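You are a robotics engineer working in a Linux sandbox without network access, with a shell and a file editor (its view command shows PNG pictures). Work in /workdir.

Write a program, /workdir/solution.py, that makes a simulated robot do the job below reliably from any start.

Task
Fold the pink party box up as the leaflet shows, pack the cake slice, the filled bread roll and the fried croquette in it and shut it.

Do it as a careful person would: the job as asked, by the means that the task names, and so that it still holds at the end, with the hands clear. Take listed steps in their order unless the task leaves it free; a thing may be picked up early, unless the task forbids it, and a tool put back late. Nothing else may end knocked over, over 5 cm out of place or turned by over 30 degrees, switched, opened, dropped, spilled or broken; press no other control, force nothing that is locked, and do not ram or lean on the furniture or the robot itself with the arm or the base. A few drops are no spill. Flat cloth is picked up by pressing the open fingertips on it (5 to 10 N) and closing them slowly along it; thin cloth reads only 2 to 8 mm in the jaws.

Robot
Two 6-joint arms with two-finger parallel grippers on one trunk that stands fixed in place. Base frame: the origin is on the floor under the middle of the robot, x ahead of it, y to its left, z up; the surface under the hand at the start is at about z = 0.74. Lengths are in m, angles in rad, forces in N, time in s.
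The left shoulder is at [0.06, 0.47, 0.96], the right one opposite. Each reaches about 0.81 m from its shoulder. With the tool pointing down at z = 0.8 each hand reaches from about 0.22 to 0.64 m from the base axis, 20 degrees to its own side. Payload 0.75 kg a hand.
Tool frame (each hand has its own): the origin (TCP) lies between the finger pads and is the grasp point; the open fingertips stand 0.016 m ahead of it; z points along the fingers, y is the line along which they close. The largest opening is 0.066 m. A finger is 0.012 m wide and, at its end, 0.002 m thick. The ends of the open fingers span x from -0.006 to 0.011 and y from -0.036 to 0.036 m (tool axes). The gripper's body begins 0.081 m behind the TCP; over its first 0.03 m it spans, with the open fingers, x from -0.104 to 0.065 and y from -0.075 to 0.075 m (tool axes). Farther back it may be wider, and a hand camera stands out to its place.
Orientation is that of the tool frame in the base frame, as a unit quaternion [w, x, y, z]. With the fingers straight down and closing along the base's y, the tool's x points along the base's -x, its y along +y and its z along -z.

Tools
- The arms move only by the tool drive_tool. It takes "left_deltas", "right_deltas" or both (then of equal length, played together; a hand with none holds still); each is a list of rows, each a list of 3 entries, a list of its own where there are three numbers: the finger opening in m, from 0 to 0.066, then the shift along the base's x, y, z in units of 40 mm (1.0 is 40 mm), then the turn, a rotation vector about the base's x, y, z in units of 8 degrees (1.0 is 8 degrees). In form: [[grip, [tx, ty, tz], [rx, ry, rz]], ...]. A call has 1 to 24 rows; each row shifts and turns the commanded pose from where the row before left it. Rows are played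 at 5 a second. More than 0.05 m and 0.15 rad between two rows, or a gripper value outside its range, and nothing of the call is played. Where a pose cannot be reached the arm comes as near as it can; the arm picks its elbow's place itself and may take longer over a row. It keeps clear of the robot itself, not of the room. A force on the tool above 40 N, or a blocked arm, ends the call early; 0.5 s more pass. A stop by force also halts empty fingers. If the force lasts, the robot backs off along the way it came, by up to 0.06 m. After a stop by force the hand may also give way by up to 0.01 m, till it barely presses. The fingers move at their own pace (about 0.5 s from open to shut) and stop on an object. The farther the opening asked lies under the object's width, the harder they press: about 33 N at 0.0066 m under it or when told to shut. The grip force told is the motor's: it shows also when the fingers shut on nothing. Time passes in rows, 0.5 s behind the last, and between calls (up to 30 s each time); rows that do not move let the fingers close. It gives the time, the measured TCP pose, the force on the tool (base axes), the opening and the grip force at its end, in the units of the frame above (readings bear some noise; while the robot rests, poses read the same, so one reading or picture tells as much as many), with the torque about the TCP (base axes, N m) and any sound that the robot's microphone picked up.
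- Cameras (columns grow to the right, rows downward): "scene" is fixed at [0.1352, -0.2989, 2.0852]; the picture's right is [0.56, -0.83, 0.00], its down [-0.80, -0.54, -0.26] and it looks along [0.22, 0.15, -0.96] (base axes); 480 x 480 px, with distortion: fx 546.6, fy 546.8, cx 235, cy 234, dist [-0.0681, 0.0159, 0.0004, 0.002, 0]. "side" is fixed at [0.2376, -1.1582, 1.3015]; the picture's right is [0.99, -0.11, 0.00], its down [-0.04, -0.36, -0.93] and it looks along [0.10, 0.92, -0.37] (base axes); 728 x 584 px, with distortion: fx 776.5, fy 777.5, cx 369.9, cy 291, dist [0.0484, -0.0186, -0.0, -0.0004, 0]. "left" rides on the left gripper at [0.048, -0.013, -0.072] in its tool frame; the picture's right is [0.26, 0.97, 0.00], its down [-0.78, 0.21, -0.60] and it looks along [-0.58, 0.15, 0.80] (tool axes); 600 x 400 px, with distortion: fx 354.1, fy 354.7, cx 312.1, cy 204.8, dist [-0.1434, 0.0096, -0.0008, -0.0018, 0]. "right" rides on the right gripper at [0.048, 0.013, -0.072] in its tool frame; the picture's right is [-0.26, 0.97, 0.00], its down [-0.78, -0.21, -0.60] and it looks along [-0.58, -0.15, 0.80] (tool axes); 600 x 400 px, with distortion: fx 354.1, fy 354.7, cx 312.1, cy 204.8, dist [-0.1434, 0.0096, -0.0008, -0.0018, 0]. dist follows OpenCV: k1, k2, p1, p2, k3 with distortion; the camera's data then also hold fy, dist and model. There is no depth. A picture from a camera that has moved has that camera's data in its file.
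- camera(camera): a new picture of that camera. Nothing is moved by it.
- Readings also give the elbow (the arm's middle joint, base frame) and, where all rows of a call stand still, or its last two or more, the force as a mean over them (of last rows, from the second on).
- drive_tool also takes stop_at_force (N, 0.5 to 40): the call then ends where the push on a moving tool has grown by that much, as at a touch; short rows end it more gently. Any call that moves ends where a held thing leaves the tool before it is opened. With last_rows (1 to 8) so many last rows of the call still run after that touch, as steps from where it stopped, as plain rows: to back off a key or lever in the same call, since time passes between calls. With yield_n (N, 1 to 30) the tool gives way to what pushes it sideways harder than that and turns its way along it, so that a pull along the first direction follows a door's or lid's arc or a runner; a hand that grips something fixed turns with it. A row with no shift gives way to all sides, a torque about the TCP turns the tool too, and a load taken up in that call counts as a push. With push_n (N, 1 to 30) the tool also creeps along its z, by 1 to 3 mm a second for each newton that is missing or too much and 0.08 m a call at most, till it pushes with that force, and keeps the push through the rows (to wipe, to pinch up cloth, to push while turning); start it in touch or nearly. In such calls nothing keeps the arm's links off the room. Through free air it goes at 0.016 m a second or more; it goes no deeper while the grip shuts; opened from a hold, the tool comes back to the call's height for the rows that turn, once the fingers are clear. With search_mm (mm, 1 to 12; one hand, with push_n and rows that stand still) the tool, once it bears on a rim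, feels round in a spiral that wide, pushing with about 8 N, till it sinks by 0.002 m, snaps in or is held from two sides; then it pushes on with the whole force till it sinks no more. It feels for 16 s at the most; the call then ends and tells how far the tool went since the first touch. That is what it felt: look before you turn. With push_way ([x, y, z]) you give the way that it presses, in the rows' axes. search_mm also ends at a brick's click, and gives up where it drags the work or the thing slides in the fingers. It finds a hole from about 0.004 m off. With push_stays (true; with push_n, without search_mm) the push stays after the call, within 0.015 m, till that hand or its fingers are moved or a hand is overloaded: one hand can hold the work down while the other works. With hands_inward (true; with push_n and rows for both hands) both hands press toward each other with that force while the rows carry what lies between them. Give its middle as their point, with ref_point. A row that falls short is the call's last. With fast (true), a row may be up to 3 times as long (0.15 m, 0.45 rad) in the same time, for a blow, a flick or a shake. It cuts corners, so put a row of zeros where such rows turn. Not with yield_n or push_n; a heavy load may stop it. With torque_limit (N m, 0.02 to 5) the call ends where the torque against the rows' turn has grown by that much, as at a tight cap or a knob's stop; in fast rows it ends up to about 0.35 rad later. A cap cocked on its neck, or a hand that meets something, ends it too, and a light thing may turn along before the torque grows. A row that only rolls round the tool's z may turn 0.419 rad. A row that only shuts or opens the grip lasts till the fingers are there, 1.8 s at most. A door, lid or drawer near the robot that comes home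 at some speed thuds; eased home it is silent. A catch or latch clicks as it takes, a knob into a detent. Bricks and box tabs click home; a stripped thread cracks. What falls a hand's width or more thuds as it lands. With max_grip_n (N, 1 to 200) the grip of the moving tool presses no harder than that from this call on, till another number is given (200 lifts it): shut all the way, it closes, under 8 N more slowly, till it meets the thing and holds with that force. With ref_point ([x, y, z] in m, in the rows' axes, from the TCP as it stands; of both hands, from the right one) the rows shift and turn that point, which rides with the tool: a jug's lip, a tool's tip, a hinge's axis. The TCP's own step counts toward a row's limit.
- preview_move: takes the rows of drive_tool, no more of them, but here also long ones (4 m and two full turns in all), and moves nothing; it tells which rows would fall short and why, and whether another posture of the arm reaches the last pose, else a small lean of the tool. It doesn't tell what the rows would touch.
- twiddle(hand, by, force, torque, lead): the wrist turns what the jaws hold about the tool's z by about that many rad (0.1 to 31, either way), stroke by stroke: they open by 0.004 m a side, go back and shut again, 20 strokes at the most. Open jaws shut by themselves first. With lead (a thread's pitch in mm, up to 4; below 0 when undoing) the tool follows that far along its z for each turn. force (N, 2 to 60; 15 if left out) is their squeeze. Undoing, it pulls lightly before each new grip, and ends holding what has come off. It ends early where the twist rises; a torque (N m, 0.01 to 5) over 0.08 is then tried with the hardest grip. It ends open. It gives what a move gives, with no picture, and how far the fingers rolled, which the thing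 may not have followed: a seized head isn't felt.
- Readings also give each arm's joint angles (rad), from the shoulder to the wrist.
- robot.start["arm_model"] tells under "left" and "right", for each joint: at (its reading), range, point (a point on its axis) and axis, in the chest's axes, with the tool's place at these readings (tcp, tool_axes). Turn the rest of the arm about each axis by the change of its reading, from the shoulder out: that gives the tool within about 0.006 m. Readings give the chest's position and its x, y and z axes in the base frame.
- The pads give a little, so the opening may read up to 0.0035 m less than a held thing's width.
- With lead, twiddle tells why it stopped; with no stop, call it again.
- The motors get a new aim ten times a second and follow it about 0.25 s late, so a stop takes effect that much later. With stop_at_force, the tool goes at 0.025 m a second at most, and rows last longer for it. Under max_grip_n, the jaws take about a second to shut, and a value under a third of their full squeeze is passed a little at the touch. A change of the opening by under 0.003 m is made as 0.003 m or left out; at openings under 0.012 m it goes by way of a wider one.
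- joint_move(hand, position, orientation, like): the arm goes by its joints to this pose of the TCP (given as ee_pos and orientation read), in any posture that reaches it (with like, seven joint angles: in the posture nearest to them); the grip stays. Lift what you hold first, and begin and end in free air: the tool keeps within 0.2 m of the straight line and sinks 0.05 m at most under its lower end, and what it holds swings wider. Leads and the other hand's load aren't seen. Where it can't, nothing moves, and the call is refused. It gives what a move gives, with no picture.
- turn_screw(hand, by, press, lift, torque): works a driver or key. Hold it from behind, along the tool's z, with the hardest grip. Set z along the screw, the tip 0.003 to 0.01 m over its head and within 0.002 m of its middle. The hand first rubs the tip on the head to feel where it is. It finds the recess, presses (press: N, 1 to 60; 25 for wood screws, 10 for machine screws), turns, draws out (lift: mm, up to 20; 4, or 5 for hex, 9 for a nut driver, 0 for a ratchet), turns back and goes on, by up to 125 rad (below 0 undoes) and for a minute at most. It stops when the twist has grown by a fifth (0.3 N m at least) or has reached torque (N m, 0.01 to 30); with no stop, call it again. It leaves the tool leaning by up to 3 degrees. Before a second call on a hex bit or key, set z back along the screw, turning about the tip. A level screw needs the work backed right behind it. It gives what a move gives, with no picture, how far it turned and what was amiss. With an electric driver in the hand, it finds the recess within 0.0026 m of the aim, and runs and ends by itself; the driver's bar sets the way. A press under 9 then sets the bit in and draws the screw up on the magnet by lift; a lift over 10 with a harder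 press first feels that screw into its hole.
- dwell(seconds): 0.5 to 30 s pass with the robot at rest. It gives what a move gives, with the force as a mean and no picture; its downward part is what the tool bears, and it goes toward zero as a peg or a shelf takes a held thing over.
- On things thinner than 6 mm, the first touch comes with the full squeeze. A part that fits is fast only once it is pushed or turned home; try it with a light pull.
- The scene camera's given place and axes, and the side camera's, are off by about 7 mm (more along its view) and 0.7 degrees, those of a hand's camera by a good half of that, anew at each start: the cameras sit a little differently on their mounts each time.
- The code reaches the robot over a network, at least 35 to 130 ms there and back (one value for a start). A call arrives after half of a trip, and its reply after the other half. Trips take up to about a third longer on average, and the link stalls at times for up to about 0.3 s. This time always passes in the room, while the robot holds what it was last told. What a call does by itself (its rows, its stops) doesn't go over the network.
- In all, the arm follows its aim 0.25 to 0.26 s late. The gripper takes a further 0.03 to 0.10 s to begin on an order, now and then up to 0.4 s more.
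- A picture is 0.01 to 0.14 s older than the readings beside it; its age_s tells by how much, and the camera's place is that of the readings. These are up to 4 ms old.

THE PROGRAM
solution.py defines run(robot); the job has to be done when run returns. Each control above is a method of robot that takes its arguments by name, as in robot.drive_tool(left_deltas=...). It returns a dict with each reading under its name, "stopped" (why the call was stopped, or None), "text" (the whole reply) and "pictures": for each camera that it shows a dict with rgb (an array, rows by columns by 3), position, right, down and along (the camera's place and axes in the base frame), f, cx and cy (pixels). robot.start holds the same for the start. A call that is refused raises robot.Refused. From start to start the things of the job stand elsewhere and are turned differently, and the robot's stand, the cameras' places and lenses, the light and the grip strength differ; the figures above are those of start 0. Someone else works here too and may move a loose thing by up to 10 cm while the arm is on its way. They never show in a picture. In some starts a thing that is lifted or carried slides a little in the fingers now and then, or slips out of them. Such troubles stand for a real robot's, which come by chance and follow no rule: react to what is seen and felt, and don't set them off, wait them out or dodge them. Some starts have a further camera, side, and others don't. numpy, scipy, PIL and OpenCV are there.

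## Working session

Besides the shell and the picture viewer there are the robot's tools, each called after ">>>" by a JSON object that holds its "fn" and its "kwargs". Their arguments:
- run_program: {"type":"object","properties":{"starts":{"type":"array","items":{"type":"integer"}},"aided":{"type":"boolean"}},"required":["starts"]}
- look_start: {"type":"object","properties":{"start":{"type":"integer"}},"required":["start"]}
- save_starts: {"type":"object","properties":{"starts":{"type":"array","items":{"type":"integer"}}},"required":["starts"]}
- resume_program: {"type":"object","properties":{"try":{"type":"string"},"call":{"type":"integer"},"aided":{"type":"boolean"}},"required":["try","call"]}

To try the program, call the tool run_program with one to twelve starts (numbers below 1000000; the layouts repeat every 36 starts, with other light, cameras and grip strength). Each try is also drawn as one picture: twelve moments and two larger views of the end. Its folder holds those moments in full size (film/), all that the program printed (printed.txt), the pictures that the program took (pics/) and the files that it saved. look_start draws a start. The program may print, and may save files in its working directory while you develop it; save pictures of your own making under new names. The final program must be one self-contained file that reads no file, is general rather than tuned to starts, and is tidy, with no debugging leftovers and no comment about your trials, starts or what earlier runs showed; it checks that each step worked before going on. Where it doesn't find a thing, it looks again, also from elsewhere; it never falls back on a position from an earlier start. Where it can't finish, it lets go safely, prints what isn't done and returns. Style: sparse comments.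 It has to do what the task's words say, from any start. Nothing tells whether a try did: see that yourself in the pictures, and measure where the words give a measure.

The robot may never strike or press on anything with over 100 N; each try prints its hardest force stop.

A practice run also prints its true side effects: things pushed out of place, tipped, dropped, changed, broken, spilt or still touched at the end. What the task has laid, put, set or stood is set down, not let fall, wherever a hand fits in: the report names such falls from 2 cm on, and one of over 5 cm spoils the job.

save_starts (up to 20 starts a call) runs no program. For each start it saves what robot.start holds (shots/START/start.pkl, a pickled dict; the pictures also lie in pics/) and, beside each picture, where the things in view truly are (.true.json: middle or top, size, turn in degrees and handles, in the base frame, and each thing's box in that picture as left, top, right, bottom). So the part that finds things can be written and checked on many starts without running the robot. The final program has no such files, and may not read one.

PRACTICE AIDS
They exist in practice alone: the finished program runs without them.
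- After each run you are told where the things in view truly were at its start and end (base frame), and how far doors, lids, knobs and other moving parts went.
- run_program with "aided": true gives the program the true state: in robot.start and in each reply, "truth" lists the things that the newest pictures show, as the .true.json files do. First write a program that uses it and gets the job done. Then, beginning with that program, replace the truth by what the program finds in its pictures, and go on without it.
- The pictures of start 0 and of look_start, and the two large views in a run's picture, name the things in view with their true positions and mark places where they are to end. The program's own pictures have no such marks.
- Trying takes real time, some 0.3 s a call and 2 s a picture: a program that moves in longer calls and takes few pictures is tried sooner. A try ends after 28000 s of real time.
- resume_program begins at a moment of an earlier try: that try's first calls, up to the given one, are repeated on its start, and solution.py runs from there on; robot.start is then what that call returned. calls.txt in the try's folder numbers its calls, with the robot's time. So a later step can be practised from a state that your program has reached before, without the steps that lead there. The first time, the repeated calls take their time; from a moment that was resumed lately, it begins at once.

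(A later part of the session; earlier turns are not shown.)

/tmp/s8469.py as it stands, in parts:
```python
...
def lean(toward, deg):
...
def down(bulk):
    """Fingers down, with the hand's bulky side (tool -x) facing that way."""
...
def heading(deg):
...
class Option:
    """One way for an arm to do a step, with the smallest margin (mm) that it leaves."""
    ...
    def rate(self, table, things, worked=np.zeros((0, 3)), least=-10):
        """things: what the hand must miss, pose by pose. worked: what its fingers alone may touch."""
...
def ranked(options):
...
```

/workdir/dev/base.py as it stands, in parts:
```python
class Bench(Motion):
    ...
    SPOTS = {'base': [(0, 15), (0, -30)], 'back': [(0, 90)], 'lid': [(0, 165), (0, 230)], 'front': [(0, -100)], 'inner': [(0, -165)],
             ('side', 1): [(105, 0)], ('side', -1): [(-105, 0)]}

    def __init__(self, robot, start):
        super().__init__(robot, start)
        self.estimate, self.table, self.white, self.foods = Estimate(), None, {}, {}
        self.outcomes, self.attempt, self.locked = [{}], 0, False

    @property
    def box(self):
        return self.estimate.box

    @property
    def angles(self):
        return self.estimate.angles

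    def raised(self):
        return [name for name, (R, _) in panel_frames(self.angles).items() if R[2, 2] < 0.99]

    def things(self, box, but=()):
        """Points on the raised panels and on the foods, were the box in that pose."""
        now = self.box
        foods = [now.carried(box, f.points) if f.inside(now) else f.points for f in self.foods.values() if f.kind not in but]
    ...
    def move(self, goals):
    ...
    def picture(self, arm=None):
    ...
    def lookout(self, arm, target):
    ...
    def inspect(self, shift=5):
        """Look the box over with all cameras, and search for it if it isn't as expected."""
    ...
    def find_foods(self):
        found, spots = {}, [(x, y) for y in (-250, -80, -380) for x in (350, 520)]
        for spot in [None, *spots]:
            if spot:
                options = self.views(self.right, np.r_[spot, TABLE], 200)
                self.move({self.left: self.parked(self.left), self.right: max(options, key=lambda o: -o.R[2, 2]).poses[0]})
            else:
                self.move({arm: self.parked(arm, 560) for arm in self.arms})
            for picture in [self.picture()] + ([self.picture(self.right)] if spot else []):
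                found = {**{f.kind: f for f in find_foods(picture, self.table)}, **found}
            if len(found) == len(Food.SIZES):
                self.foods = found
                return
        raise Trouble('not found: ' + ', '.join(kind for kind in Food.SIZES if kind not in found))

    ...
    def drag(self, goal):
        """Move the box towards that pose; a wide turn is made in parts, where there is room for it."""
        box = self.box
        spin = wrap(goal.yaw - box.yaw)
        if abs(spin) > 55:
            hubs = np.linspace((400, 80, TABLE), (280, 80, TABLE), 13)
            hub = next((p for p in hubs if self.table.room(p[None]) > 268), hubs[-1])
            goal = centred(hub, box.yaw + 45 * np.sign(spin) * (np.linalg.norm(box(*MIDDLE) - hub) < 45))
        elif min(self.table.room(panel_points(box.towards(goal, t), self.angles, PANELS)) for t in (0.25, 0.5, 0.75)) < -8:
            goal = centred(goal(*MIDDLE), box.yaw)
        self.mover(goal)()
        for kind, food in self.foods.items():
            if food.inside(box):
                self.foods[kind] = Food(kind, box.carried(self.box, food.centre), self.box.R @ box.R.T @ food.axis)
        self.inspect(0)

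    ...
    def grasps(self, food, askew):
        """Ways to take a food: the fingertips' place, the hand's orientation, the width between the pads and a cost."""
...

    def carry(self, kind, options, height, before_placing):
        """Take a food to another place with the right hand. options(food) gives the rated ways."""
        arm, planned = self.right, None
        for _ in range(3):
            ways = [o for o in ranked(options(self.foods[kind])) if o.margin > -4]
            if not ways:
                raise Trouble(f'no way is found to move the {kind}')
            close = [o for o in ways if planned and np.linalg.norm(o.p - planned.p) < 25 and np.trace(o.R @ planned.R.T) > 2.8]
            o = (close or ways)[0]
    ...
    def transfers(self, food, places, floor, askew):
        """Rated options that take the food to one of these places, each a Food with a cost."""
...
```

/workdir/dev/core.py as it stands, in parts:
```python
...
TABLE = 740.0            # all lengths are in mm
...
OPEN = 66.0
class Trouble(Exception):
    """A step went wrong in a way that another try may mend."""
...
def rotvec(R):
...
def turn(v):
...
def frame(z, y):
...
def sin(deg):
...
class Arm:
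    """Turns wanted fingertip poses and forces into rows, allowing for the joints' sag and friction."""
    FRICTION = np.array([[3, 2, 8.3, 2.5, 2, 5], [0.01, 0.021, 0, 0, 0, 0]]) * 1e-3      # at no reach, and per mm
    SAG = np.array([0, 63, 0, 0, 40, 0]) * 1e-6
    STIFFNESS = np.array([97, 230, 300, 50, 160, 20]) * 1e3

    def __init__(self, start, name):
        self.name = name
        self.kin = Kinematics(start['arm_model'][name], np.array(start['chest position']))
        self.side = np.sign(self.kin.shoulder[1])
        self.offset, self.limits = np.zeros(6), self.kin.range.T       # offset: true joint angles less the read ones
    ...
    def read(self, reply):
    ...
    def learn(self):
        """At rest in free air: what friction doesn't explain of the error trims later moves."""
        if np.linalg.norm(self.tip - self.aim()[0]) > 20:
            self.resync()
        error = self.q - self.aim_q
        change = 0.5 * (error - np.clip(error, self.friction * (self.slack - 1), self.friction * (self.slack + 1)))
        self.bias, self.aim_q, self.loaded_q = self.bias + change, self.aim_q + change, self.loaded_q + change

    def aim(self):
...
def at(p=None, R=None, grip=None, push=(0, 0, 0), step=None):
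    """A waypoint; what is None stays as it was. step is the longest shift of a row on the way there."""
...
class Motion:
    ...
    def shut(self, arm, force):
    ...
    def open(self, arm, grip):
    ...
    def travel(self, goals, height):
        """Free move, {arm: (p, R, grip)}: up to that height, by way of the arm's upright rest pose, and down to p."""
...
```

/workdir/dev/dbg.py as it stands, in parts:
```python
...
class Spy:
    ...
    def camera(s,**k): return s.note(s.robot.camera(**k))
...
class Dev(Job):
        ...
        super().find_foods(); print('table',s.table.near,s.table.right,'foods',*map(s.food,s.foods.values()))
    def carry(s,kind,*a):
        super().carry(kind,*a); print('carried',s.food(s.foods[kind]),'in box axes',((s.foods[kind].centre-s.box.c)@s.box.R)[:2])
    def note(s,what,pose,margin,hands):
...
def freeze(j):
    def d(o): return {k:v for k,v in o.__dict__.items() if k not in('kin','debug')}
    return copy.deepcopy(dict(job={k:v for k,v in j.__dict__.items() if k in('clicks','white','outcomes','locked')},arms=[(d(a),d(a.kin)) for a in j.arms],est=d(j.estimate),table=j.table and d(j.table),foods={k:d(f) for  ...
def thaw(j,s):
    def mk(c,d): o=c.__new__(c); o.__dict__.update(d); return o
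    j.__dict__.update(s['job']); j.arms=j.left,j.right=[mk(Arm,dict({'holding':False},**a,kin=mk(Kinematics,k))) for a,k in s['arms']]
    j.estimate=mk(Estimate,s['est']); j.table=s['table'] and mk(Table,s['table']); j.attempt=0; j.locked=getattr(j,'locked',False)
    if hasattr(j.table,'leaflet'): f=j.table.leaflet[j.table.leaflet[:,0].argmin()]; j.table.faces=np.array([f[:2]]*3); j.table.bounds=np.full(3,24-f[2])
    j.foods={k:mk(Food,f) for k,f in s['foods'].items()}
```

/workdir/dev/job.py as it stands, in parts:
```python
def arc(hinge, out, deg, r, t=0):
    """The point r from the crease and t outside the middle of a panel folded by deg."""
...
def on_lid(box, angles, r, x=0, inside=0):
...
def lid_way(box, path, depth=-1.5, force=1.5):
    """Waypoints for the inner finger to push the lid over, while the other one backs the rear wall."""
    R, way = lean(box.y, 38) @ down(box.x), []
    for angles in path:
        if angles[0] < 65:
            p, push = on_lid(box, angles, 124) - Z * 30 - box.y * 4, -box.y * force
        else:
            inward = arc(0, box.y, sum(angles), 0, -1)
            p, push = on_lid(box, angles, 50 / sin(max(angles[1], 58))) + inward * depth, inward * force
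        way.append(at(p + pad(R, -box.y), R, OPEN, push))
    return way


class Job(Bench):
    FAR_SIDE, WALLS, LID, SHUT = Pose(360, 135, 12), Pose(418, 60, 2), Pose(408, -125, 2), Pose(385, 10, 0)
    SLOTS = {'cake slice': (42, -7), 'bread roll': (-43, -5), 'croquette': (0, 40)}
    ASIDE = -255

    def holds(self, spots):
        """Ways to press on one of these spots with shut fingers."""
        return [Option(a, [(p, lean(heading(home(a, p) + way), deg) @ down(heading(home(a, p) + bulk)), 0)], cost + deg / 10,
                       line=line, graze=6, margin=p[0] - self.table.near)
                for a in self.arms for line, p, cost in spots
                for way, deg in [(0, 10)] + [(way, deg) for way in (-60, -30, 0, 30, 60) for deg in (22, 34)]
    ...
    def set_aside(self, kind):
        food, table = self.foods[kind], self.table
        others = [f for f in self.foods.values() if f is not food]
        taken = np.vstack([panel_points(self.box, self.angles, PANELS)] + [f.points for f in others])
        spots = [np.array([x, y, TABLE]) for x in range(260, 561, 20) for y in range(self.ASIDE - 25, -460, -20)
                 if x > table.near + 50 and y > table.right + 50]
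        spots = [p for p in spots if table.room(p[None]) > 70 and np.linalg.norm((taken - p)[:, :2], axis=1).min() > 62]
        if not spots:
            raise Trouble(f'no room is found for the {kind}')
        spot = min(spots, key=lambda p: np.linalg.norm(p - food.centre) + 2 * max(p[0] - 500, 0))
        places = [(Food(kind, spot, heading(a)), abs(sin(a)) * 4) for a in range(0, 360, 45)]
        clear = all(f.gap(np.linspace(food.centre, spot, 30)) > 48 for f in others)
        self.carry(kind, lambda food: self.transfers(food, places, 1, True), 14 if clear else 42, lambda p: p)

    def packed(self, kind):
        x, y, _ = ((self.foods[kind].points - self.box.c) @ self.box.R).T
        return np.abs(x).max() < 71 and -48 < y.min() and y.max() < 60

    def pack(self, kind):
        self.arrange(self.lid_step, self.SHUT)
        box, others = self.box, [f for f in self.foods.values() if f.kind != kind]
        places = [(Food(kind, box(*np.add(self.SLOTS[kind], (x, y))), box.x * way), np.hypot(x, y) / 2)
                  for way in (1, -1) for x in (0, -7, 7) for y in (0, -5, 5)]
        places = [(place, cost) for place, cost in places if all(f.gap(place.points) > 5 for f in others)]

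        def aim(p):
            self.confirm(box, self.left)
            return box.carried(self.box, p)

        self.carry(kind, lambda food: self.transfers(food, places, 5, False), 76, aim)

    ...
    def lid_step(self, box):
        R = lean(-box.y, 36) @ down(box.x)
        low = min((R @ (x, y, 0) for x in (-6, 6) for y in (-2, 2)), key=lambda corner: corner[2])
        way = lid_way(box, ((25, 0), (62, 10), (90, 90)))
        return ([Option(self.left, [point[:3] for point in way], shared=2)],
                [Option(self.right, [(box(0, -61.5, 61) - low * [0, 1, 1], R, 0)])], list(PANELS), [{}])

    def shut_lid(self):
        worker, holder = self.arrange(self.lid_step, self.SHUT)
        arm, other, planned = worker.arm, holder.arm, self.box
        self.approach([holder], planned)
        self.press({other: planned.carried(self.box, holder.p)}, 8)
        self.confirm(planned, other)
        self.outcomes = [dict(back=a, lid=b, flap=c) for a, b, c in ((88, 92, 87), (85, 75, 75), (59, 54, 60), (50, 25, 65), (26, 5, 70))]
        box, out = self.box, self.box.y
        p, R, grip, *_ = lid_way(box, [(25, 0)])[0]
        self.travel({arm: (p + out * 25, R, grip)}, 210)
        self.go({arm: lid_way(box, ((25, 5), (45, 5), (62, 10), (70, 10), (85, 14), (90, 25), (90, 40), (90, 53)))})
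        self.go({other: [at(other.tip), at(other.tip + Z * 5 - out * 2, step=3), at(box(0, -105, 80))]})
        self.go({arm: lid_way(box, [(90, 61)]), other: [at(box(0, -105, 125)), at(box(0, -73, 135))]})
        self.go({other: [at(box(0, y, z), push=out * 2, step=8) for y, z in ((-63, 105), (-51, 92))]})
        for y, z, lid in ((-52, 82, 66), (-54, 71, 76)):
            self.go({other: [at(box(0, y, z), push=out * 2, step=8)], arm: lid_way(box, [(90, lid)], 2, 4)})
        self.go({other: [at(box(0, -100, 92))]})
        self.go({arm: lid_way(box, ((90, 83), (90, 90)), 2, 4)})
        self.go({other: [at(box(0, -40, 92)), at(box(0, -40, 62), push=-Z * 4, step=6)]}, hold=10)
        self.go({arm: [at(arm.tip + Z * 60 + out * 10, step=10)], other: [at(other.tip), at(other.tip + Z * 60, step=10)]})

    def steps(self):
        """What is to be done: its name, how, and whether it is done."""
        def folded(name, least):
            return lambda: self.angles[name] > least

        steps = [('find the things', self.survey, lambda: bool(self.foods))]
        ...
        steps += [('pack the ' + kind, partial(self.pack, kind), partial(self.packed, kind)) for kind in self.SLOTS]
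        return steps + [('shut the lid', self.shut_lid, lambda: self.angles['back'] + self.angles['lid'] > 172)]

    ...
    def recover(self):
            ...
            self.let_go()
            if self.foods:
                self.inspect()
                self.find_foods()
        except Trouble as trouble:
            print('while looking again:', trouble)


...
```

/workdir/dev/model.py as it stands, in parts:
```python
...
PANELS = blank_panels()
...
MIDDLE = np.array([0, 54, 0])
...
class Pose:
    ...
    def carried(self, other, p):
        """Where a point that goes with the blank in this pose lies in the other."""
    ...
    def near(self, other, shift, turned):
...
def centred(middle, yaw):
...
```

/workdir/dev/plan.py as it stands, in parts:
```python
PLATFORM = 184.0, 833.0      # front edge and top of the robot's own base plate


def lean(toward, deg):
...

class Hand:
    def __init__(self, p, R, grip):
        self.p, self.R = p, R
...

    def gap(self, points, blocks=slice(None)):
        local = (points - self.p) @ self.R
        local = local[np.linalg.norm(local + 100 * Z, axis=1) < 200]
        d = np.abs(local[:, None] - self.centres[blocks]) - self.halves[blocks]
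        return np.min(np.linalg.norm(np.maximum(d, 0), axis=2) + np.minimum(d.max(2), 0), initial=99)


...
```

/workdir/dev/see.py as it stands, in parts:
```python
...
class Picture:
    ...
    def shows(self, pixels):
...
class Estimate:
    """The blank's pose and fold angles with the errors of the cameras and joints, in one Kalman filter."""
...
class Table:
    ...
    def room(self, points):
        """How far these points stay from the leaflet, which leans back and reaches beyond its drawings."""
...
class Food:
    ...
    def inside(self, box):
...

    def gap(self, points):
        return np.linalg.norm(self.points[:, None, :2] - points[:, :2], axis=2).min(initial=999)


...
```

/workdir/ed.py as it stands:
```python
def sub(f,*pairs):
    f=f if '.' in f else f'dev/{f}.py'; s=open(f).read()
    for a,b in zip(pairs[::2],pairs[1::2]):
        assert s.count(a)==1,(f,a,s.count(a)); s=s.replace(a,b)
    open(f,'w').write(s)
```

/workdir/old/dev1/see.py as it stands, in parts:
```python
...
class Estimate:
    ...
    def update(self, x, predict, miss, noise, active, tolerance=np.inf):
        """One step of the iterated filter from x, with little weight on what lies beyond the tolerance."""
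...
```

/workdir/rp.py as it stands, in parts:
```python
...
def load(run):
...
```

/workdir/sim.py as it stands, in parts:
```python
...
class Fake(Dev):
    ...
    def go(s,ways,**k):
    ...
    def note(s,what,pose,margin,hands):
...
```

```bash
cd /workdir; sed -n '/=== step 14/,/=== step 16/p' runs/071_start3/log.txt | head -42 | cut -c1-190; sed -n '/=== step 17/,$p' runs/071_start3/log.txt | cut -c1-190; echo '### 7'; sed -n '/=== step 1 /,/=== step 2/p' runs/071_start7/log.txt | grep -E 'grasp|carr[yi]e?d? [\[cb]|trying|table'| cut -c1-190; grep -m1 table runs/071_start7/log.txt; ls runs/071_start7/pics | grep -E '^(48|49|50)[0-9]_' | tr '\n' ' '
```

```text
=== step 14 pack the cake slice from call 1001 cpu 208
plan [385.   9.  -1.] m=13 l:23(j7) c=0 z=[-0.  -0.6] b=[ 1. -0.] 0 r:13(things) c=0 z=[0.  0.6] b=[ 1. -0.] 0
grasp cake [ 260. -320.] err [-3.3  2.1] -1 t0
carry [426.   6.] m=9 r:9(things) c=4 z=[-0.2  0. ] b=[ 1. -0.] 0
  #1004 carry r:e=[-1  0 -1] F=[1 0 3] g=63 |
  #1005 carry r:e=[ 0  0 -3] F=[1 1 2] g=63 |
  #1006 shut r:e=[-2  0 -4] F=[1 1 3] g=36 |
  #1008 carry r:e=[-4  5 -1] F=[ -6 -10   0] g=36 |
#1009 confirm 244/5 at 384,9,-1 err [-0.9  1.3 -1.3] iw~79(94) |
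  #1010 carry r:e=[ 4 -2  0] F=[-1 -1  3] g=36 |
  #1011 open r:e=[ 2 -5 -3] F=[-6 -8  2] g=49 | box=389,6,0
  #1012 carry r:e=[ 1 -2 -3] F=[ -7 -10   1] g=66 |
carried cake [429.   3.] err [ 0.5 -1.1] -0 t0 in box axes [44.5 -5.5]
plan [384.   9.  -1.] m=13 l:23(things) c=0 z=[-0.  -0.6] b=[ 1. -0.] 0 r:13(things) c=0 z=[0.  0.6] b=[ 1. -0.] 0
grasp cake [428.   6.] err [0.1 1.8] -0 t0
carry [426.   1.] m=-1 r:-1(things) c=2 z=[0.1 0.2] b=[0.4 0.9] 0
  #1017 carry r:e=[-3  1 -1] F=[-6 -9  2] g=63 |
  #1018 carry r:e=[-3  3 -1] F=[-6 -8  2] g=63 | box=400,3,3
  #1019 shut r:e=[-2  4 -2] F=[-2 -1  2] g=36 |
  #1020 carry r:e=[-3  1 -2] F=[ -6 -10   0] g=36 |
#1021 confirm 230/12 at 398,6,2 err [-2.1  2.8 -1.3] iw~79(94) |
  #1022 carry r:e=[ 4 -2 -1] F=[0 0 2] g=36 |
  #1023 open r:e=[ 3 -2 -2] F=[-1 -2  1] g=66 | box=409,1,3
trying again: the box has moved
  #1024 let_go r:e=[ 2 -2 -1] F=[ 6  9 -3] g=66 |
  #1025 let_go r:e=[ 1 -1 -1] F=[ 7 10 -2] g=66 |
#1029 inspect 839/5 at 408,2,2 err [-0.7  1.3 -0.7] iw~78(94) |
table 186.0 -504.0 foods cake [438.   2.] err [-1.9  0.3] -0 t0 brea [ 339. -282.] err [-5.5  0.6] -15 t0 croq [ 439. -282.] err [-5.4 -0.6] -1 t0
=== step 15 pack the bread roll from call 1031 cpu 211
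plan [408.   2.   2.] m=13 l:22(j7) c=0 z=[ 0.  -0.6] b=[1. 0.] 0 r:13(things) c=0 z=[-0.   0.6] b=[1. 0.] 0
grasp brea [ 342. -281.] err [-2.9  1.9] -15 t0
carry [365.  -4.] m=8 r:8(things) c=0 z=[0. 0.] b=[-0. -1.] 0
  #1035 carry r:e=[-1  1 -3] F=[0 1 3] g=66 |
  #1036 carry r:e=[ 0 -1 -4] F=[1 1 3] g=66 |
  #1037 shut r:e=[-1 -3 -5] F=[0 0 3] g=42 |
  #1038 carry r:e=[-1  1 -2] F=[-5 -8  0] g=42 |
#1039 confirm 257/9 at 408,3,2 err [-1.   1.6 -0.7] iw~78(94) |
  #1040 carry r:e=[-3 -2 -5] F=[-2 -3  1] g=42 |
  #1041 open r:e=[-3 -3 -6] F=[-2 -4  1] g=58 |
  #1042 carry r:e=[-2 -1 -5] F=[ 7 11 -2] g=66 |
carried brea [367.  -6.] err [4.  1.5] 72 t0 in box axes [-41.3  -7.4]
=== step 16 pack the croquette from call 1043 cpu 219
=== step 17 shut the lid from call 1083 cpu 221
plan [403.  10.  -2.] m=13 l:24(things) c=0 z=[-0.  -0.6] b=[ 1. -0.] 0 r:13(things) c=0 z=[0.  0.6] b=[ 1. -0.] 0
#1085 confirm 0/61 at 403,10,-2 err [  8.4 -14.4   7. ] iw~77(94) |
#1086 confirm 349/0 at 396,22,-9 err [ 1.  -1.7  0.4] iw~77(94) |
trying again: the box has moved
#1090 inspect 873/4 at 395,23,-9 err [ 0.4 -0.6 -0.5] iw~76(94) |
table 186.0 -504.0 foods cake [434.  21.] err [-1.3 -0.6] -1 t0 croq [394.  58.] err [8.5 1.6] -8 t0 brea [352.  24.] err [1.5 4.9] 84 t0
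plan [395.  23.  -9.] m=13 l:24(things) c=0 z=[-0.1 -0.6] b=[ 1.  -0.2] 0 r:13(things) c=0 z=[0.1 0.6] b=[ 1.  -0.2] 0
#1106 confirm 104/8 at 396,25,-10 err [ 1.3  1.2 -0.8] iw~76(94) |
  #1107 approach r:e=[-2  3  0] F=[2 0 2] g=0 |
  #1108 press r:e=[-5  1 -2] F=[-1 -2  7] g=0 |
  #1109 press r:e=[ 0  1 -1] F=[ 2  0 11] g=0 |
#1110 confirm 41/1 at 396,25,-10 err [ 0.5  0.9 -0.7] iw~76(94) |
  #1112 shut_lid l:e=[13  4  6] F=[-7  7  3] g=66 | bw=90 lid=41 lbe=90
  #1113 shut_lid r:e=[ 2 -1  2] F=[ 4  5 -4] g=0 | box=395,22,-9
  #1114 shut_lid l:e=[14  1  8] F=[-6  3  4] g=66 r:e=[-2  0  1] F=[-4 -5  0] g=0 | lid=48
  #1115 shut_lid r:e=[0 2 2] F=[-4 -6  2] g=0 | lid=50 lf=110
  #1116 shut_lid r:e=[-3  2  1] F=[0 0 4] g=0 l:e=[13  2  7] F=[-3  4  4] g=66 | lid=58
  #1117 shut_lid r:e=[2 0 0] F=[1 0 3] g=0 l:e=[12  2  4] F=[-5  3  6] g=66 | bw=86 lid=77 lf=98 rbe=89 box=395,24,-9
  #1118 shut_lid r:e=[ 4 -3 -1] F=[ 5  5 -3] g=0 | lf=96 box=395,25,-9
  #1119 shut_lid l:e=[14  2  5] F=[-1 -1  4] g=66 | lid=88 lf=91 rlw=98 box=396,25,-9
  #1120 shut_lid r:e=[-4 -1 -7] F=[ 1 -1  4] g=0 | lid=95 lf=85
  #1121 shut_lid l:e=[15  6  6] F=[ 0  0 -3] g=66 r:e=[-1  4  1] F=[ 0  0 -4] g=0 |
#1125 inspect 818/6 854/7 476/156 561/267 351/297 at 396,26,-10 err [-0.1  1.1 -0.8] iw~75(94) bw~83(88) lid~92(95) |
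  leaves lf=69(85)?0.67/0.59
DONE at call 1125
### 7
=== step 1 clear the table from call 54 cpu 5
grasp brea [ 381. -221.] err [5.2 2.8] 25 t0
carry [ 380. -280.] m=28 r:28(j7) c=0 z=[0. 0.] b=[-0. -1.] 0
carried brea [ 378. -281.] err [6.5 3.4] -66 t0 in box axes [ 219.8 -284.7]
grasp croq [ 503. -186.] err [5.1 2.6] 1 t0
carry [ 500. -280.] m=32 r:32(j7) c=0 z=[0. 0.] b=[-1.   0.2] 0
carried croq [ 501. -281.] err [5.4 4.9] 0 t0 in box axes [ 313.9 -204.2]
grasp cake [611. -81.] err [3.4 0.6] -0 t0
carry [ 500. -360.] m=4 r:4(j7) c=11 z=[0.1 0.6] b=[-0.2 -0.7] 0
carried cake [ 531. -359.] err [10.   4.4] 12 t0 in box axes [ 386.9 -243.4]
table 238.0 -500.0 foods cake [610. -78.] err [1.7 3.6] -0 t0 brea [ 377. -220.] err [1.4 4.2] 25 t0 croq [ 500. -185.] err [2.  4.5] 1 t0
485_left.json 485_left.png 489_right.json 489_right.png 491_right.json 491_right.png 495_scene.json 495_scene.png 496_left.json 496_left.png 497_right.json 497_right.png 499_scene.json 499_scene.png 502_right.json 502_right.png 508_left.json 508_left.png 
```

```bash
cd /workdir; sed -n '/grasp cake/,/=== step 2/p' runs/071_start7/log.txt | head -14| cut -c1-190; python3 - <<'E'
import pickle,numpy as np
S,_=pickle.load(open('runs/071_start7/looks.pkl','rb'))
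last=None
for r in S:
    T=r['T']; t=[(n[:9],np.round(np.array(T[n]['centre'][:2])*1000).tolist(),T[n]['yaw']) for n in T if any(k in n for k in('cake','roll','croq'))]
    if t!=last and r['pics'][0][0]<460: print(r['pics'][0][0],r['by'],t)
    last=t
E
ls runs/071_start7/pics | grep -E '^0?(7|8|9|10)[0-9]_.*png' | tr '\n' ' '
```

```text
grasp cake [611. -81.] err [3.4 0.6] -0 t0
carry [ 500. -360.] m=4 r:4(j7) c=11 z=[0.1 0.6] b=[-0.2 -0.7] 0
  #81 carry r:e=[1 1 1] F=[-10  -5   3] g=66 |
  #82 carry r:e=[1 1 1] F=[-12  -7   3] g=66 |
  #83 shut r:e=[1 3 1] F=[0 0 1] g=47 |
  #85 carry r:e=[ 4  1 -6] F=[-6 -3  1] g=46 |
  #86 carry r:e=[ 10 -11   9] F=[-2 -2 15] g=43 |
  #87 open r:e=[ 14 -11  12] F=[-2 -4 14] g=60 |
  #88 carry r:e=[ 1 -2 -6] F=[ 8  4 -4] g=66 |
carried cake [ 531. -359.] err [10.   4.4] 12 t0 in box axes [ 386.9 -243.4]
=== step 2 fold up a side from call 89 cpu 11
grasp cake [ 525. -361.] err [3.8 2.3] 1 t0
carry [430.   8.] m=7 r:7(things) c=4 z=[ 0.2 -0.1] b=[-0.9  0.4] 0
  #425 carry r:e=[ 0  1 -1] F=[ 2 -1  2] g=63 |
4 inspect [('cake slic', [608.0, -82.0], 167.0), ('filled br', [376.0, -224.0], 155.0), ('fried cro', [498.0, -189.0], -14.0)]
92 confirm [('cake slic', [521.0, -363.0], 156.0), ('filled br', [371.0, -284.0], -114.0), ('fried cro', [451.0, -292.0], 129.0)]
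430 confirm [('cake slic', [422.0, 6.0], 179.0), ('filled br', [371.0, -284.0], -114.0), ('fried cro', [451.0, -292.0], 129.0)]
443 confirm [('cake slic', [424.0, 8.0], 180.0), ('filled br', [337.0, 3.0], -53.0), ('fried cro', [451.0, -292.0], 129.0)]
453 inspect [('cake slic', [424.0, 8.0], 180.0), ('filled br', [337.0, 4.0], -52.0), ('fried cro', [451.0, -292.0], 129.0)]
070_scene.png 072_scene.png 076_right.png 086_right.png 090_right.png 100_right.png 104_right.png 
```

```bash
cd /workdir; ls runs/071_start7/pics | grep png | sed -n '28,42p' | tr '\n' ' '; python3 mont.py 071_start7 3 500 '100_*' '104_*' '11[0-9]_*'; cat runs/071_start7/pics/104_right.json | head -c 600; cat st.py
```

```text
100_right.png 104_right.png 114_right.png 118_left.png 119_right.png 128_scene.png 129_left.png 130_right.png 133_left.png 134_right.png 139_left.png 151_scene.png 152_left.png 153_right.png 156_left.png {"position": [0.6133, -0.1508, 0.9148], "right": [0.8675, -0.4451, -0.2225], "down": [-0.4645, -0.8846, -0.041], "along": [-0.1785, 0.1389, -0.9741], "f": 354.1, "cx": 312.1, "cy": 204.8, "fy": 354.7, "dist": [-0.1434, 0.0096, -0.0008, -0.0018, 0], "model": "radial", "age_s": 0.12}# st.py helpers: thaw a saved step state for offline planning
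import sys,pickle,json,glob,os,time,collections
os.system('python3 build.py out=/tmp/t%d.py'%os.getpid()); exec(open('/tmp/t%d.py'%os.getpid()).read())
class Got(Exception): pass
def state(run,k):
    d,first,n,T,side=pickle.load(open(glob.glob(f'runs/{run}')[0]+'/state.pkl','rb'))[k]; j=Dev.__new__(Dev); thaw(j,d); j.robot=Spy(type('R',(),{'Refused':KeyError})); j.robot.T=T; return j
def step_of(j,k):
    def grab(step,usual): raise Got(step,usual)
    j.arrange=grab
    try: j.steps()[k][1]()
    except Got as g: del j.arrange; return g.args
def show(j,step,pose,least=-30):
    t=time.time(); m,w,h=j.plan(pose,step,least)
    return f"{m:4.0f} f{j.footing(pose):3.0f} "+' '.join(f"{o.arm.name[0]}:{o.margin:.0f}({o.why}) z={o.R[:2,2].round(1)} b={-o.R[:2,0].round(1)} p={((o.p-pose.c)@pose.R)[:2].round()}" for o in (w,h) if o)+f' {time.time()-t:.1f}s'
```

View /workdir/v/a.png

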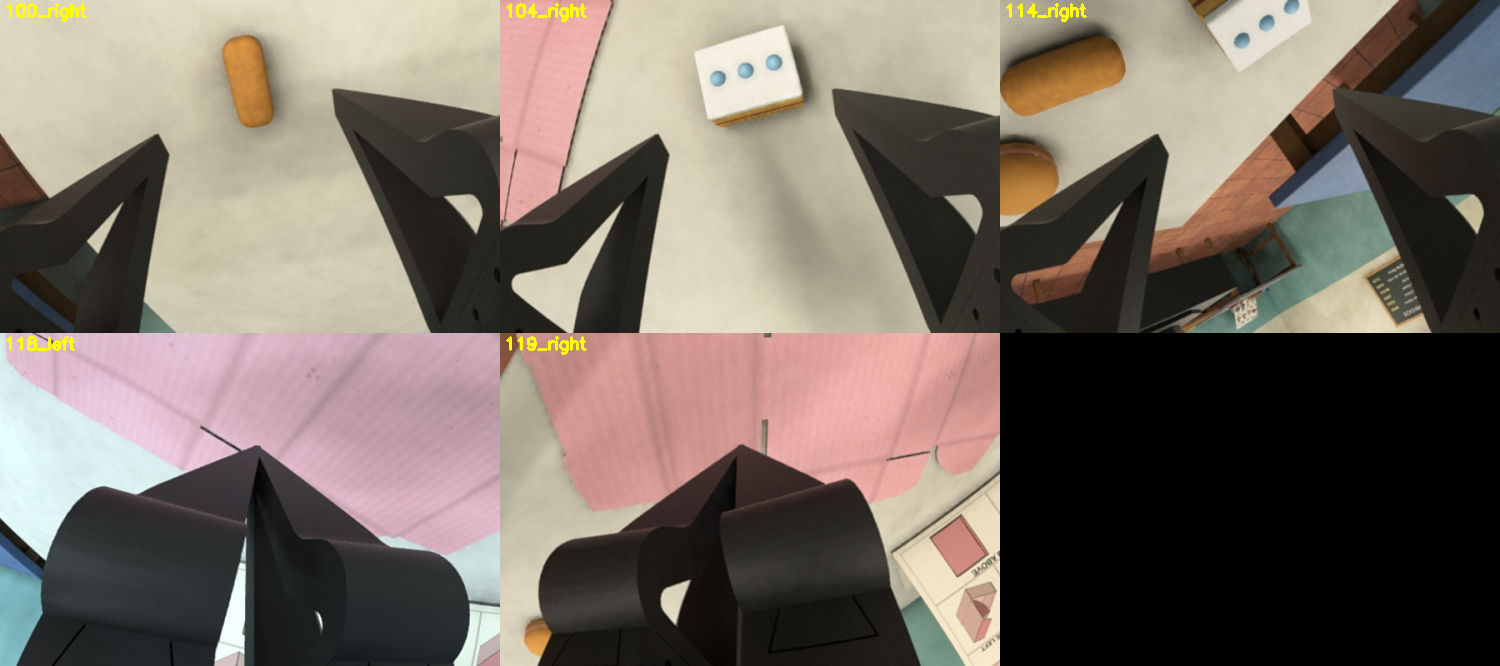

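```bash
cd /workdir; cat runs/071_start7/pics/114_right.json | head -c 200; echo; python3 - <<'E'
import pickle,numpy as np
np.set_printoptions(precision=2,suppress=True,linewidth=200)
M=pickle.load(open('runs/071_start7/moves.pkl','rb'))
for m in M:
    if 76<=m['n']<=90 and m['arm']=='right': print(m['n'],m['by'],m['aim'],m['q'])
st=pickle.load(open('shots/7/start.pkl','rb')); print(np.array(st['arm_model']['right']['range']))
E
```

```text
{"position": [0.5376, -0.2584, 0.8701], "right": [0.5976, -0.6427, 0.4795], "down": [-0.6027, 0.0343, 0.7972], "along": [-0.5287, -0.7655, -0.3669], "f": 354.1, "cx": 312.1, "cy": 204.8, "fy": 354.7, 
76 carry [0.42 0.54 1.51 0.   1.1  0.41] [0.42 0.55 1.5  0.   1.1  0.42]
79 travel [0.41 0.93 1.02 0.74 0.87 1.81] [0.4  0.93 1.03 0.74 0.87 1.82]
81 carry [0.43 1.05 0.93 0.75 0.85 1.81] [0.43 1.05 0.92 0.75 0.85 1.82]
82 carry [0.46 1.18 0.76 0.72 0.86 1.87] [0.46 1.18 0.75 0.71 0.86 1.88]
83 shut [0.46 1.18 0.76 0.72 0.86 1.87] [0.46 1.19 0.74 0.72 0.87 1.88]
85 carry [ 0.51  0.8   1.37 -0.61  1.4   3.  ] [ 0.5   0.81  1.36 -0.6   1.39  3.  ]
86 carry [ 0.51  0.88  1.38 -0.62  1.33  3.  ] [ 0.48  0.87  1.36 -0.63  1.33  2.99]
87 open [ 0.51  0.88  1.38 -0.62  1.33  3.  ] [ 0.48  0.86  1.36 -0.64  1.33  2.99]
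88 carry [ 0.57  0.79  1.26 -0.57  1.53  2.93] [ 0.56  0.8   1.25 -0.56  1.53  2.92]
[[-3.05  3.05]
 [-1.82  1.22]
 [ 0.    0.  ]
 [ 0.03  3.11]
 [-3.05  3.05]
 [-1.83  2.2 ]
 [-3.05  3.05]]
```

```bash
cd /workdir; cp -r dev old/dev_071; cat > /tmp/e.py <<'E'
import sys; sys.path.insert(0,'/workdir')
from ed import sub
sub('core',
"FRICTION = np.array([[3, 2, 8.3, 2.5, 2, 5], [0.01, 0.021, 0, 0, 0, 0]])","FRICTION = np.array([[1.8, 2, 8.3, 2.5, 2, 5], [0.006, 0.021, 0, 0, 0, 0]])",
'''"""At rest in free air: what friction doesn't explain of the error trims later moves."""''','''"""At rest in free air, the error that is left trims later moves."""''',
'''        error = self.q - self.aim_q
        change = 0.5 * (error - np.clip(error, self.friction * (self.slack - 1), self.friction * (self.slack + 1)))
''','''        change = (self.q - self.aim_q) * [0.85, 0.6, 0.55, 0.8, 0.6, 0.75]
''')
sub('plan',
"PLATFORM = 184.0, 833.0      # front edge and top of the robot's own base plate\n",
"PLATFORM = 184.0, 833.0      # front edge and top of the robot's own base plate\nCOLUMN = 90.0       # radius of the column beneath that plate\n",
'''class Hand:
''','''def block_gap(local, centres, halves):
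    d = np.abs(local[:, None] - centres) - halves
    return np.min(np.linalg.norm(np.maximum(d, 0), axis=2) + np.minimum(d.max(2), 0), initial=99)


def jaw_gap(points, p, R, grip):
    """How far these points stay from the fingertips and from the room between the fingers."""
    return block_gap((points - p) @ R, [(0, 0, -45)], (7, grip / 2 + 2, 45))


class Hand:
''',
'''        local = local[np.linalg.norm(local + 100 * Z, axis=1) < 200]
        d = np.abs(local[:, None] - self.centres[blocks]) - self.halves[blocks]
        return np.min(np.linalg.norm(np.maximum(d, 0), axis=2) + np.minimum(d.max(2), 0), initial=99)
''','''        return block_gap(local[np.linalg.norm(local + 100 * Z, axis=1) < 200], self.centres[blocks], self.halves[blocks])
''')
sub('see',
'''    def gap(self, points):
        return np.linalg.norm(self.points[:, None, :2]''','''    def carried(self, box, other):
        return Food(self.kind, box.carried(other, self.centre), other.R @ box.R.T @ self.axis)

    def gap(self, points):
        return np.linalg.norm(self.points[:, None, :2]''')
sub('base',
"self.estimate, self.table, self.white, self.foods = Estimate(), None, {}, {}","self.estimate, self.table, self.white, self.seen = Estimate(), None, {}, {}",
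'''    def raised(self):
''','''    @property
    def foods(self):
        """Where they were last seen; those in the box go with it."""
        return {kind: food.carried(box, self.box) if food.inside(box) else food for kind, (food, box) in self.seen.items()}

    def raised(self):
''',
'''            if len(found) == len(Food.SIZES):
                self.foods = found
                return
''','''            if len(found.keys() | {f.kind for f in self.foods.values() if f.inside(self.box)}) == len(Food.SIZES):
                self.seen.update({kind: (food, self.box) for kind, food in found.items()})
                return
''',
'''            hubs = np.linspace((400, 80, TABLE), (280, 80, TABLE), 13)
            hub = next((p for p in hubs if self.table.room(p[None]) > 268), hubs[-1])
            goal = centred(hub, box.yaw + 45 * np.sign(spin) * (np.linalg.norm(box(*MIDDLE) - hub) < 45))
''','''            hub = max((np.array([x, y, TABLE]) for x in range(400, 289, -10) for y in range(80, 181, 20)),
                      key=lambda p: min(self.table.room(p[None]), np.hypot(*p[:2]) - COLUMN, 265) - p[1] / 20)
            goal = centred(hub, box.yaw + 45 * np.sign(spin) * (np.linalg.norm(box(*MIDDLE) - hub) < 45))
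''',
'''        for kind, food in self.foods.items():
            if food.inside(box):
                self.foods[kind] = Food(kind, box.carried(self.box, food.centre), self.box.R @ box.R.T @ food.axis)
''','')
s=open('/workdir/dev/base.py').read()
s=s[:s.index('    def carry(')]+'''    def transfers(self, food, places, height, askew):
        """Rated ways to take the food to one of these places: a Food, the floor's height, the hand's lean and a cost."""
        things, options = self.things(self.box, [food.kind]), []
        for (p, R, width, cost), (place, floor, tilt, extra) in product(self.grasps(food, askew), places):
            spin = tilt @ frame(Z, place.axis) @ frame(Z, R[:, 0] * [1, 1, 0] if food.kind == 'bread roll' else food.axis).T
            p1, angle = place.centre + spin @ (p - food.centre) + Z * floor, rotvec(spin)
            poses = [(p, R, min(width + 20, OPEN)), ((p + p1) / 2 + Z * height, turn(angle / 2) @ R, width),
                     (p1, spin @ R, min(width + 7, OPEN))]
            option = Option(self.right, poses, cost + extra + np.linalg.norm(angle), width=width, height=height, up=tilt[:, 2],
                            margin=min(jaw_gap(things, *pose) for pose in poses[::2]))
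            option.place = place  #DEV
            options.append(option.rate(self.table, [things], least=-2))
        return ranked(options)

    def spot(self, kind, near):
        """Look for a food near that point with the right hand's camera."""
        found = [f for f in find_foods(self.picture(self.right), self.table, near[:2], (70, 70), 1) if f.kind == kind]
        if not found:
            raise Trouble(f'the {kind} is not where it should be')
        self.seen[kind] = min(found, key=lambda f: np.linalg.norm(f.centre - near)), self.box

    def sight(self, kind, transfers):
        """Hover over a food until the way chosen to move it still suits what the hand's camera shows."""
        planned = None
        for _ in range(4):
            ways = transfers(self.foods[kind])
            if not ways:
                raise Trouble(f'no way is found to move the {kind}')
            for o in ways if planned else ():
                if o.merit > ways[0].merit - 8 and np.linalg.norm(o.p - planned.p) < 25 and np.trace(o.R @ planned.R.T) > 2.8:
                    return o
            planned = ways[0]
            self.move({self.right: (planned.p + planned.R @ (12, 0, -75), planned.R, OPEN), self.left: self.lookout(self.left, self.box(0, 60))})
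            self.spot(kind, planned.p)
        raise Trouble(f'the {kind} keeps moving')

    def carry(self, kind, transfers, before_placing=lambda p: p):
        """Take a food to another place with the right hand, or put it back if that can't be done."""
        arm, o = self.right, self.sight(kind, transfers)
        self.note('carry', o.place, o.margin, [o])  #DEV
        (p, R, grip), _, (p1, R1, grip1) = o.poses
        self.go({arm: [at(p - R[:, 2] * 35, R, grip)]}, step=20, free=True)
        self.go({arm: [at(p, step=8)]})
        self.shut(arm, 4)
        held, rise = arm.width, o.up * o.height / o.up[2]
        if not o.width - 14 < held < o.width + 2:
            raise Trouble(f'the {kind} is not held well')
        try:
            self.go({arm: [at(p + Z * o.height, step=12), at(p1 + rise + Z * 5, R1)]}, step=20, free=True)
            p1 = before_placing(p1)
            self.go({arm: [at(p1 + rise - o.up * 5, step=5)]}, free=True)
        except Trouble:
            if arm.width > held - 7:
                self.go({arm: [at(p + Z * o.height, R, step=20), at(p + Z * 2, step=8)]})
            raise
        if arm.width < held - 7:
            raise Trouble(f'the {kind} has slipped')
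        self.go({arm: [at(p1 + o.up * min(o.height - 6, 15), step=10), at(p1, step=4)]})
        self.open(arm, grip1)
        self.go({arm: [at(p1 + R1 @ (0, 0, -30), step=10), at(p1 + R1 @ (0, 0, -75) + Z * 10),
                       at(p1 + R1 @ (12, 0, -75) + Z * 10, grip=OPEN)]})
        self.spot(kind, p1)
'''
open('/workdir/dev/base.py','w').write(s)
sub('job',
'''    for angles in path:
        if angles[0] < 65:
            p, push = on_lid(box, angles, 124) - Z * 30 - box.y * 4, -box.y * force
        else:
            inward = arc(0, box.y, sum(angles), 0, -1)
            p, push = on_lid(box, angles, 50 / sin(max(angles[1], 58))) + inward * depth, inward * force
''','''    for *angles, r in path:
        if angles[0] < 65:
            p, push = on_lid(box, angles, r) - Z * 30 - box.y * 4, -box.y * force
        else:
            inward = arc(0, box.y, sum(angles), 0, -1)
            p, push = on_lid(box, angles, r) + inward * depth, inward * force
''',
"SLOTS = {'cake slice': (42, -7), 'bread roll': (-43, -5), 'croquette': (0, 40)}",
"SLOTS = {'croquette': (8, 41, 24), 'bread roll': (-39, -2, 0), 'cake slice': (30, -6, 0)}      # x, y and the hand's lean",
'''        places = [(Food(kind, spot, heading(a)), abs(sin(a)) * 4) for a in range(0, 360, 45)]
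        clear = all(f.gap(np.linspace(food.centre, spot, 30)) > 48 for f in others)
        self.carry(kind, lambda food: self.transfers(food, places, 1, True), 14 if clear else 42, lambda p: p)
''','''        places = [(Food(kind, spot, heading(a)), 1, np.eye(3), abs(sin(a)) * 4) for a in range(0, 360, 45)]
        clear = all(f.gap(np.linspace(food.centre, spot, 30)) > 48 for f in others)
        self.carry(kind, lambda food: self.transfers(food, places, 16 if clear else 42, True))
''',
'''        x, y, _ = ((self.foods[kind].points - self.box.c) @ self.box.R).T
        return np.abs(x).max() < 71 and -48 < y.min() and y.max() < 60
''','''        """In the box and, as far as can be had, out of the way of the lid's wings and flap; these nudge round things aside."""
        food = self.foods[kind]
        x, y, _ = ((food.points - self.box.c) @ self.box.R).T
        clear = np.abs(x).max() < 68 and y.min() > -48
        return food.inside(self.box) and (clear or kind != 'cake slice' or self.attempt > 2)
''',
'''        places = [(Food(kind, box(*np.add(self.SLOTS[kind], (x, y))), box.x * way), np.hypot(x, y) / 2)
                  for way in (1, -1) for x in (0, -7, 7) for y in (0, -5, 5)]
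        places = [(place, cost) for place, cost in places if all(f.gap(place.points) > 5 for f in others)]
''','''        x, y, deg = self.SLOTS[kind]
        places = [(Food(kind, box(x + dx, y + dy), box.x * way), 5 + deg / 10, lean(-box.y, deg), np.hypot(dx, dy) / 1.5)
                  for way in (1, -1) for dx in (0, -5, 5) for dy in (0, -4, 4)]
        places = [place for place in places if all(f.gap(place[0].points) > 4 for f in others)]
''',
"self.carry(kind, lambda food: self.transfers(food, places, 5, False), 76, aim)","self.carry(kind, lambda food: self.transfers(food, places, 74, False), aim)",
'''        R = lean(-box.y, 36) @ down(box.x)
        low = min((R @ (x, y, 0) for x in (-6, 6) for y in (-2, 2)), key=lambda corner: corner[2])
        way = lid_way(box, ((25, 0), (62, 10), (90, 90)))
        return ([Option(self.left, [point[:3] for point in way], shared=2)],
                [Option(self.right, [(box(0, -61.5, 61) - low * [0, 1, 1], R, 0)])], list(PANELS), [{}])
''','''        way = lid_way(box, ((25, 0, 124), (62, 10, 124), (90, 90, 50)))
        holds = [(box(0, -58, 62), lean(-box.y, 58) @ down(box.x), 0), (box(0, -51, 92), lean(-box.y, 36) @ down(box.x), 0)]
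        return [Option(self.left, [point[:3] for point in way], shared=2, graze=99)], [Option(self.right, holds, graze=99)], [], [{}]
''',
'''        p, R, grip, *_ = lid_way(box, [(25, 0)])[0]
        self.travel({arm: (p + out * 25, R, grip)}, 210)
        self.go({arm: lid_way(box, ((25, 5), (45, 5), (62, 10), (70, 10), (85, 14), (90, 25), (90, 40), (90, 53)))})
        self.go({other: [at(other.tip), at(other.tip + Z * 5 - out * 2, step=3), at(box(0, -105, 80))]})
        self.go({arm: lid_way(box, [(90, 61)]), other: [at(box(0, -105, 125)), at(box(0, -73, 135))]})
        self.go({other: [at(box(0, y, z), push=out * 2, step=8) for y, z in ((-63, 105), (-51, 92))]})
        for y, z, lid in ((-52, 82, 66), (-54, 71, 76)):
            self.go({other: [at(box(0, y, z), push=out * 2, step=8)], arm: lid_way(box, [(90, lid)], 2, 4)})
        self.go({other: [at(box(0, -100, 92))]})
        self.go({arm: lid_way(box, ((90, 83), (90, 90)), 2, 4)})
''','''        p, R, grip, *_ = lid_way(box, [(25, 0, 124)])[0]

        def lower(lid, ways):
            self.go({arm: lid_way(box, [(90, lid, 50 / sin(lid))], 2, 4), **ways})
            if arm.tip[2] > arm.aim()[0][2] + 12:
                raise Trouble('the lid does not go down')

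        self.travel({arm: (p + out * 25, R, grip)}, 210)
        self.go({arm: lid_way(box, ((25, 5, 124), (45, 5, 124), (62, 10, 124), (70, 10, 66), (85, 14, 66), (90, 25, 66), (90, 40, 52),
                                    (90, 54, 47), (90, 56, 58)))})
        self.go({other: [at(other.tip), at(other.tip + Z * 5 - out * 2, step=3), at(box(0, -105, 72))]})
        self.go({arm: lid_way(box, [(90, 61, 57)]), other: [at(box(0, -115, 125), holder.poses[1][1]), at(box(0, -73, 135))]})
        self.go({other: [at(box(0, y, z), push=out * 2, step=8) for y, z in ((-63, 105), (-51, 92))]})
        for y, z, lid in ((-52, 82, 66), (-54, 71, 76)):
            lower(lid, {other: [at(box(0, y, z), push=out * 2, step=8)]})
        self.go({other: [at(box(0, -100, 92))]})
        for lid in (83, 90):
            lower(lid, {})
''',
"self.angles['back'] + self.angles['lid'] > 172","self.angles['back'] + self.angles['lid'] > 170",
'''            if self.foods:
                self.inspect()
                self.find_foods()
''','''            if self.foods:
                self.inspect()
            if self.foods and self.angles['back'] < 40:
                self.find_foods()
''')
sub('dbg',
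"foods={k:d(f) for k,f in j.foods.items()}))","foods={k:d(f) for k,f in j.foods.items()}))",
"    j.foods={k:mk(Food,f) for k,f in s['foods'].items()}","    j.seen={k:(mk(Food,f),j.box) for k,f in s['foods'].items()}",
"def carry(s,kind,*a):\n        super().carry(kind,*a);","def carry(s,kind,*a):\n        super().carry(kind,*a);")
E
python3 /tmp/e.py; cat sim.py
```

```text
# offline planning check: perfect arms, true box pose, no physics
import sys,pickle,json,glob,os,time
os.system('python3 build.py out=/tmp/s%d.py'%os.getpid()); exec(open('/tmp/s%d.py'%os.getpid()).read())
def clear(k,sc,mask):
    if k in (13,34):
        d=json.load(open(f'runs/065_start{k}/pics/002_scene.json')); d['rgb']=cv2.imread(f'runs/065_start{k}/pics/002_scene.png')[...,::-1]; p=Picture(d); p.p,p.R=sc.p,sc.R; p.balance(p.table_colour()); return p,mask
    return sc,mask
class Fake(Dev):
    def __init__(s,k):
        st=pickle.load(open(f'shots/{k}/start.pkl','rb')); Job.__init__(s,Spy(type('R',(),{'Refused':KeyError})),st); s.T={}; s.rows=0; s.drags=0; s.seen=set()
        for f in glob.glob(f'shots/{k}/pics/*.true.json'):
            for t in json.load(open(f))['things']: s.T[t['name']]=t
        E=s.estimate; sc=E.place(Picture(st['pictures']['scene'])); sc.balance(sc.table_colour()); b=s.T['pink party box']; tb=np.r_[np.array(b['centre'][:2])*1000,b['yaw']]
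        E.put(E.BOX,E.search(sc,tb[2]+np.arange(-4,5,2))[1:],(12,12,3)); E.fit(sc); mask=E.silhouette(sc,E.x)[0]; sc.p[:2]+=tb[:2]-E.x[:2]; s.table=Table(*clear(k,sc,mask)); E.put(E.BOX,tb,1)
        for kind in Food.SIZES:
            t=[v for n,v in s.T.items() if kind in n][0]; s.foods[kind]=Food(kind,np.array(t['centre'])*1000,heading(t['yaw']))
        for a in s.arms:
            def row(p,R,g,f,a=a,old=a.row):
                r=old(p,R,g,f); a.trace.append((p,R,g,a.aim_q.copy())); return r
            a.row=row
    def drive(s,rows,**k):
        for a in s.arms: a.q=a.aim_q.copy(); a.tip,a.R=a.aim(); a.width=a.grip or s.holding or 3
        s.clicks+=1; s.rows+=len(list(rows.values())[0])+3
    holding=0
    def go(s,ways,**k):
        for a in s.arms: a.trace=[]
        Job.go(s,ways,**k); name=sys._getframe(1).f_code.co_name; o={}
        if name=='travel': name='travel<'+sys._getframe(3).f_code.co_name
        n=max(len(a.trace) for a in s.arms); things=s.things(s.box)
        for i in range(n):
            H=[Hand(*(a.trace[i][:3] if a.trace else (*a.aim(),a.grip))) for a in s.arms]
            m={'hands':min(H[0].gap(H[1].points),H[1].gap(H[0].points))-10}
            for a,h in zip(s.arms,H):
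                if a.trace:
                    q=a.trace[i][3]; c=a.name[0]
                    m.update({c+'leaf':s.table.room(h.points),c+'plat':np.maximum(h.points[:,0]-184,h.points[:,2]-833).min()-10,c+'reach':600-a.kin.reach(h.p,h.R),c+'lim':np.min([q-a.kin.range[:,0],a.kin.range[:,1]-q])/D-2.5,c+'wrist':q[4]/D-4,c+'tab':h.body[:,2].min()-TABLE-3})
                    if name.startswith('travel') and i>4: m[c+'things']=h.gap(things)
            for kk,v in m.items():
                if v<o.get(kk,0): o[kk]=round(v,1)
        if o: print('   !',name,*[f'{a}={b}' for a,b in o.items()])
    def picture(s,arm=None): return None
    def explain(s,p,shift): s.estimate.fold(s.outcomes[0]); s.outcomes=[{}]; return 100,0
    def carry(s,kind,options,h,bp):
        global find_foods
        seq=[s.foods[kind]]; o=ranked(options(seq[0]))[:1]
        if o: seq.append(o[0].place); s.holding=o[0].width
        find_foods=lambda *a:[seq.pop(0)]
        try: Job.carry(s,kind,options,h,bp)
        finally: s.holding=0
    def find_foods(s): pass
    Estimate.measure=lambda *a:None
    def note(s,what,pose,margin,hands):
        s.drags+=what=='drag'
        if VERBOSE or margin<(0 if what=='carry' else 8): Dev.note(s,what,pose,margin,hands) if what!='carry' else print('carry',pose.kind,round(margin),hands[0].why,round(hands[0].cost))
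VERBOSE='-v' in sys.argv
for k in [int(a) for a in sys.argv[1:] if a.isdigit()]:
    j=Fake(k); t0=time.time(); print(f'--- {k} near {j.table.near:.0f} right {j.table.right:.0f}'); j.inspect()
    for name,act,done in j.steps():
        if VERBOSE: print('==',name,round(time.time()-t0))
        if not j.see_through(act,done): print('NOT DONE',name); break
    print(f'--- {k}: drags {j.drags} robot {j.rows/5:.0f}s cpu {time.time()-t0:.0f}s',flush=True)
```

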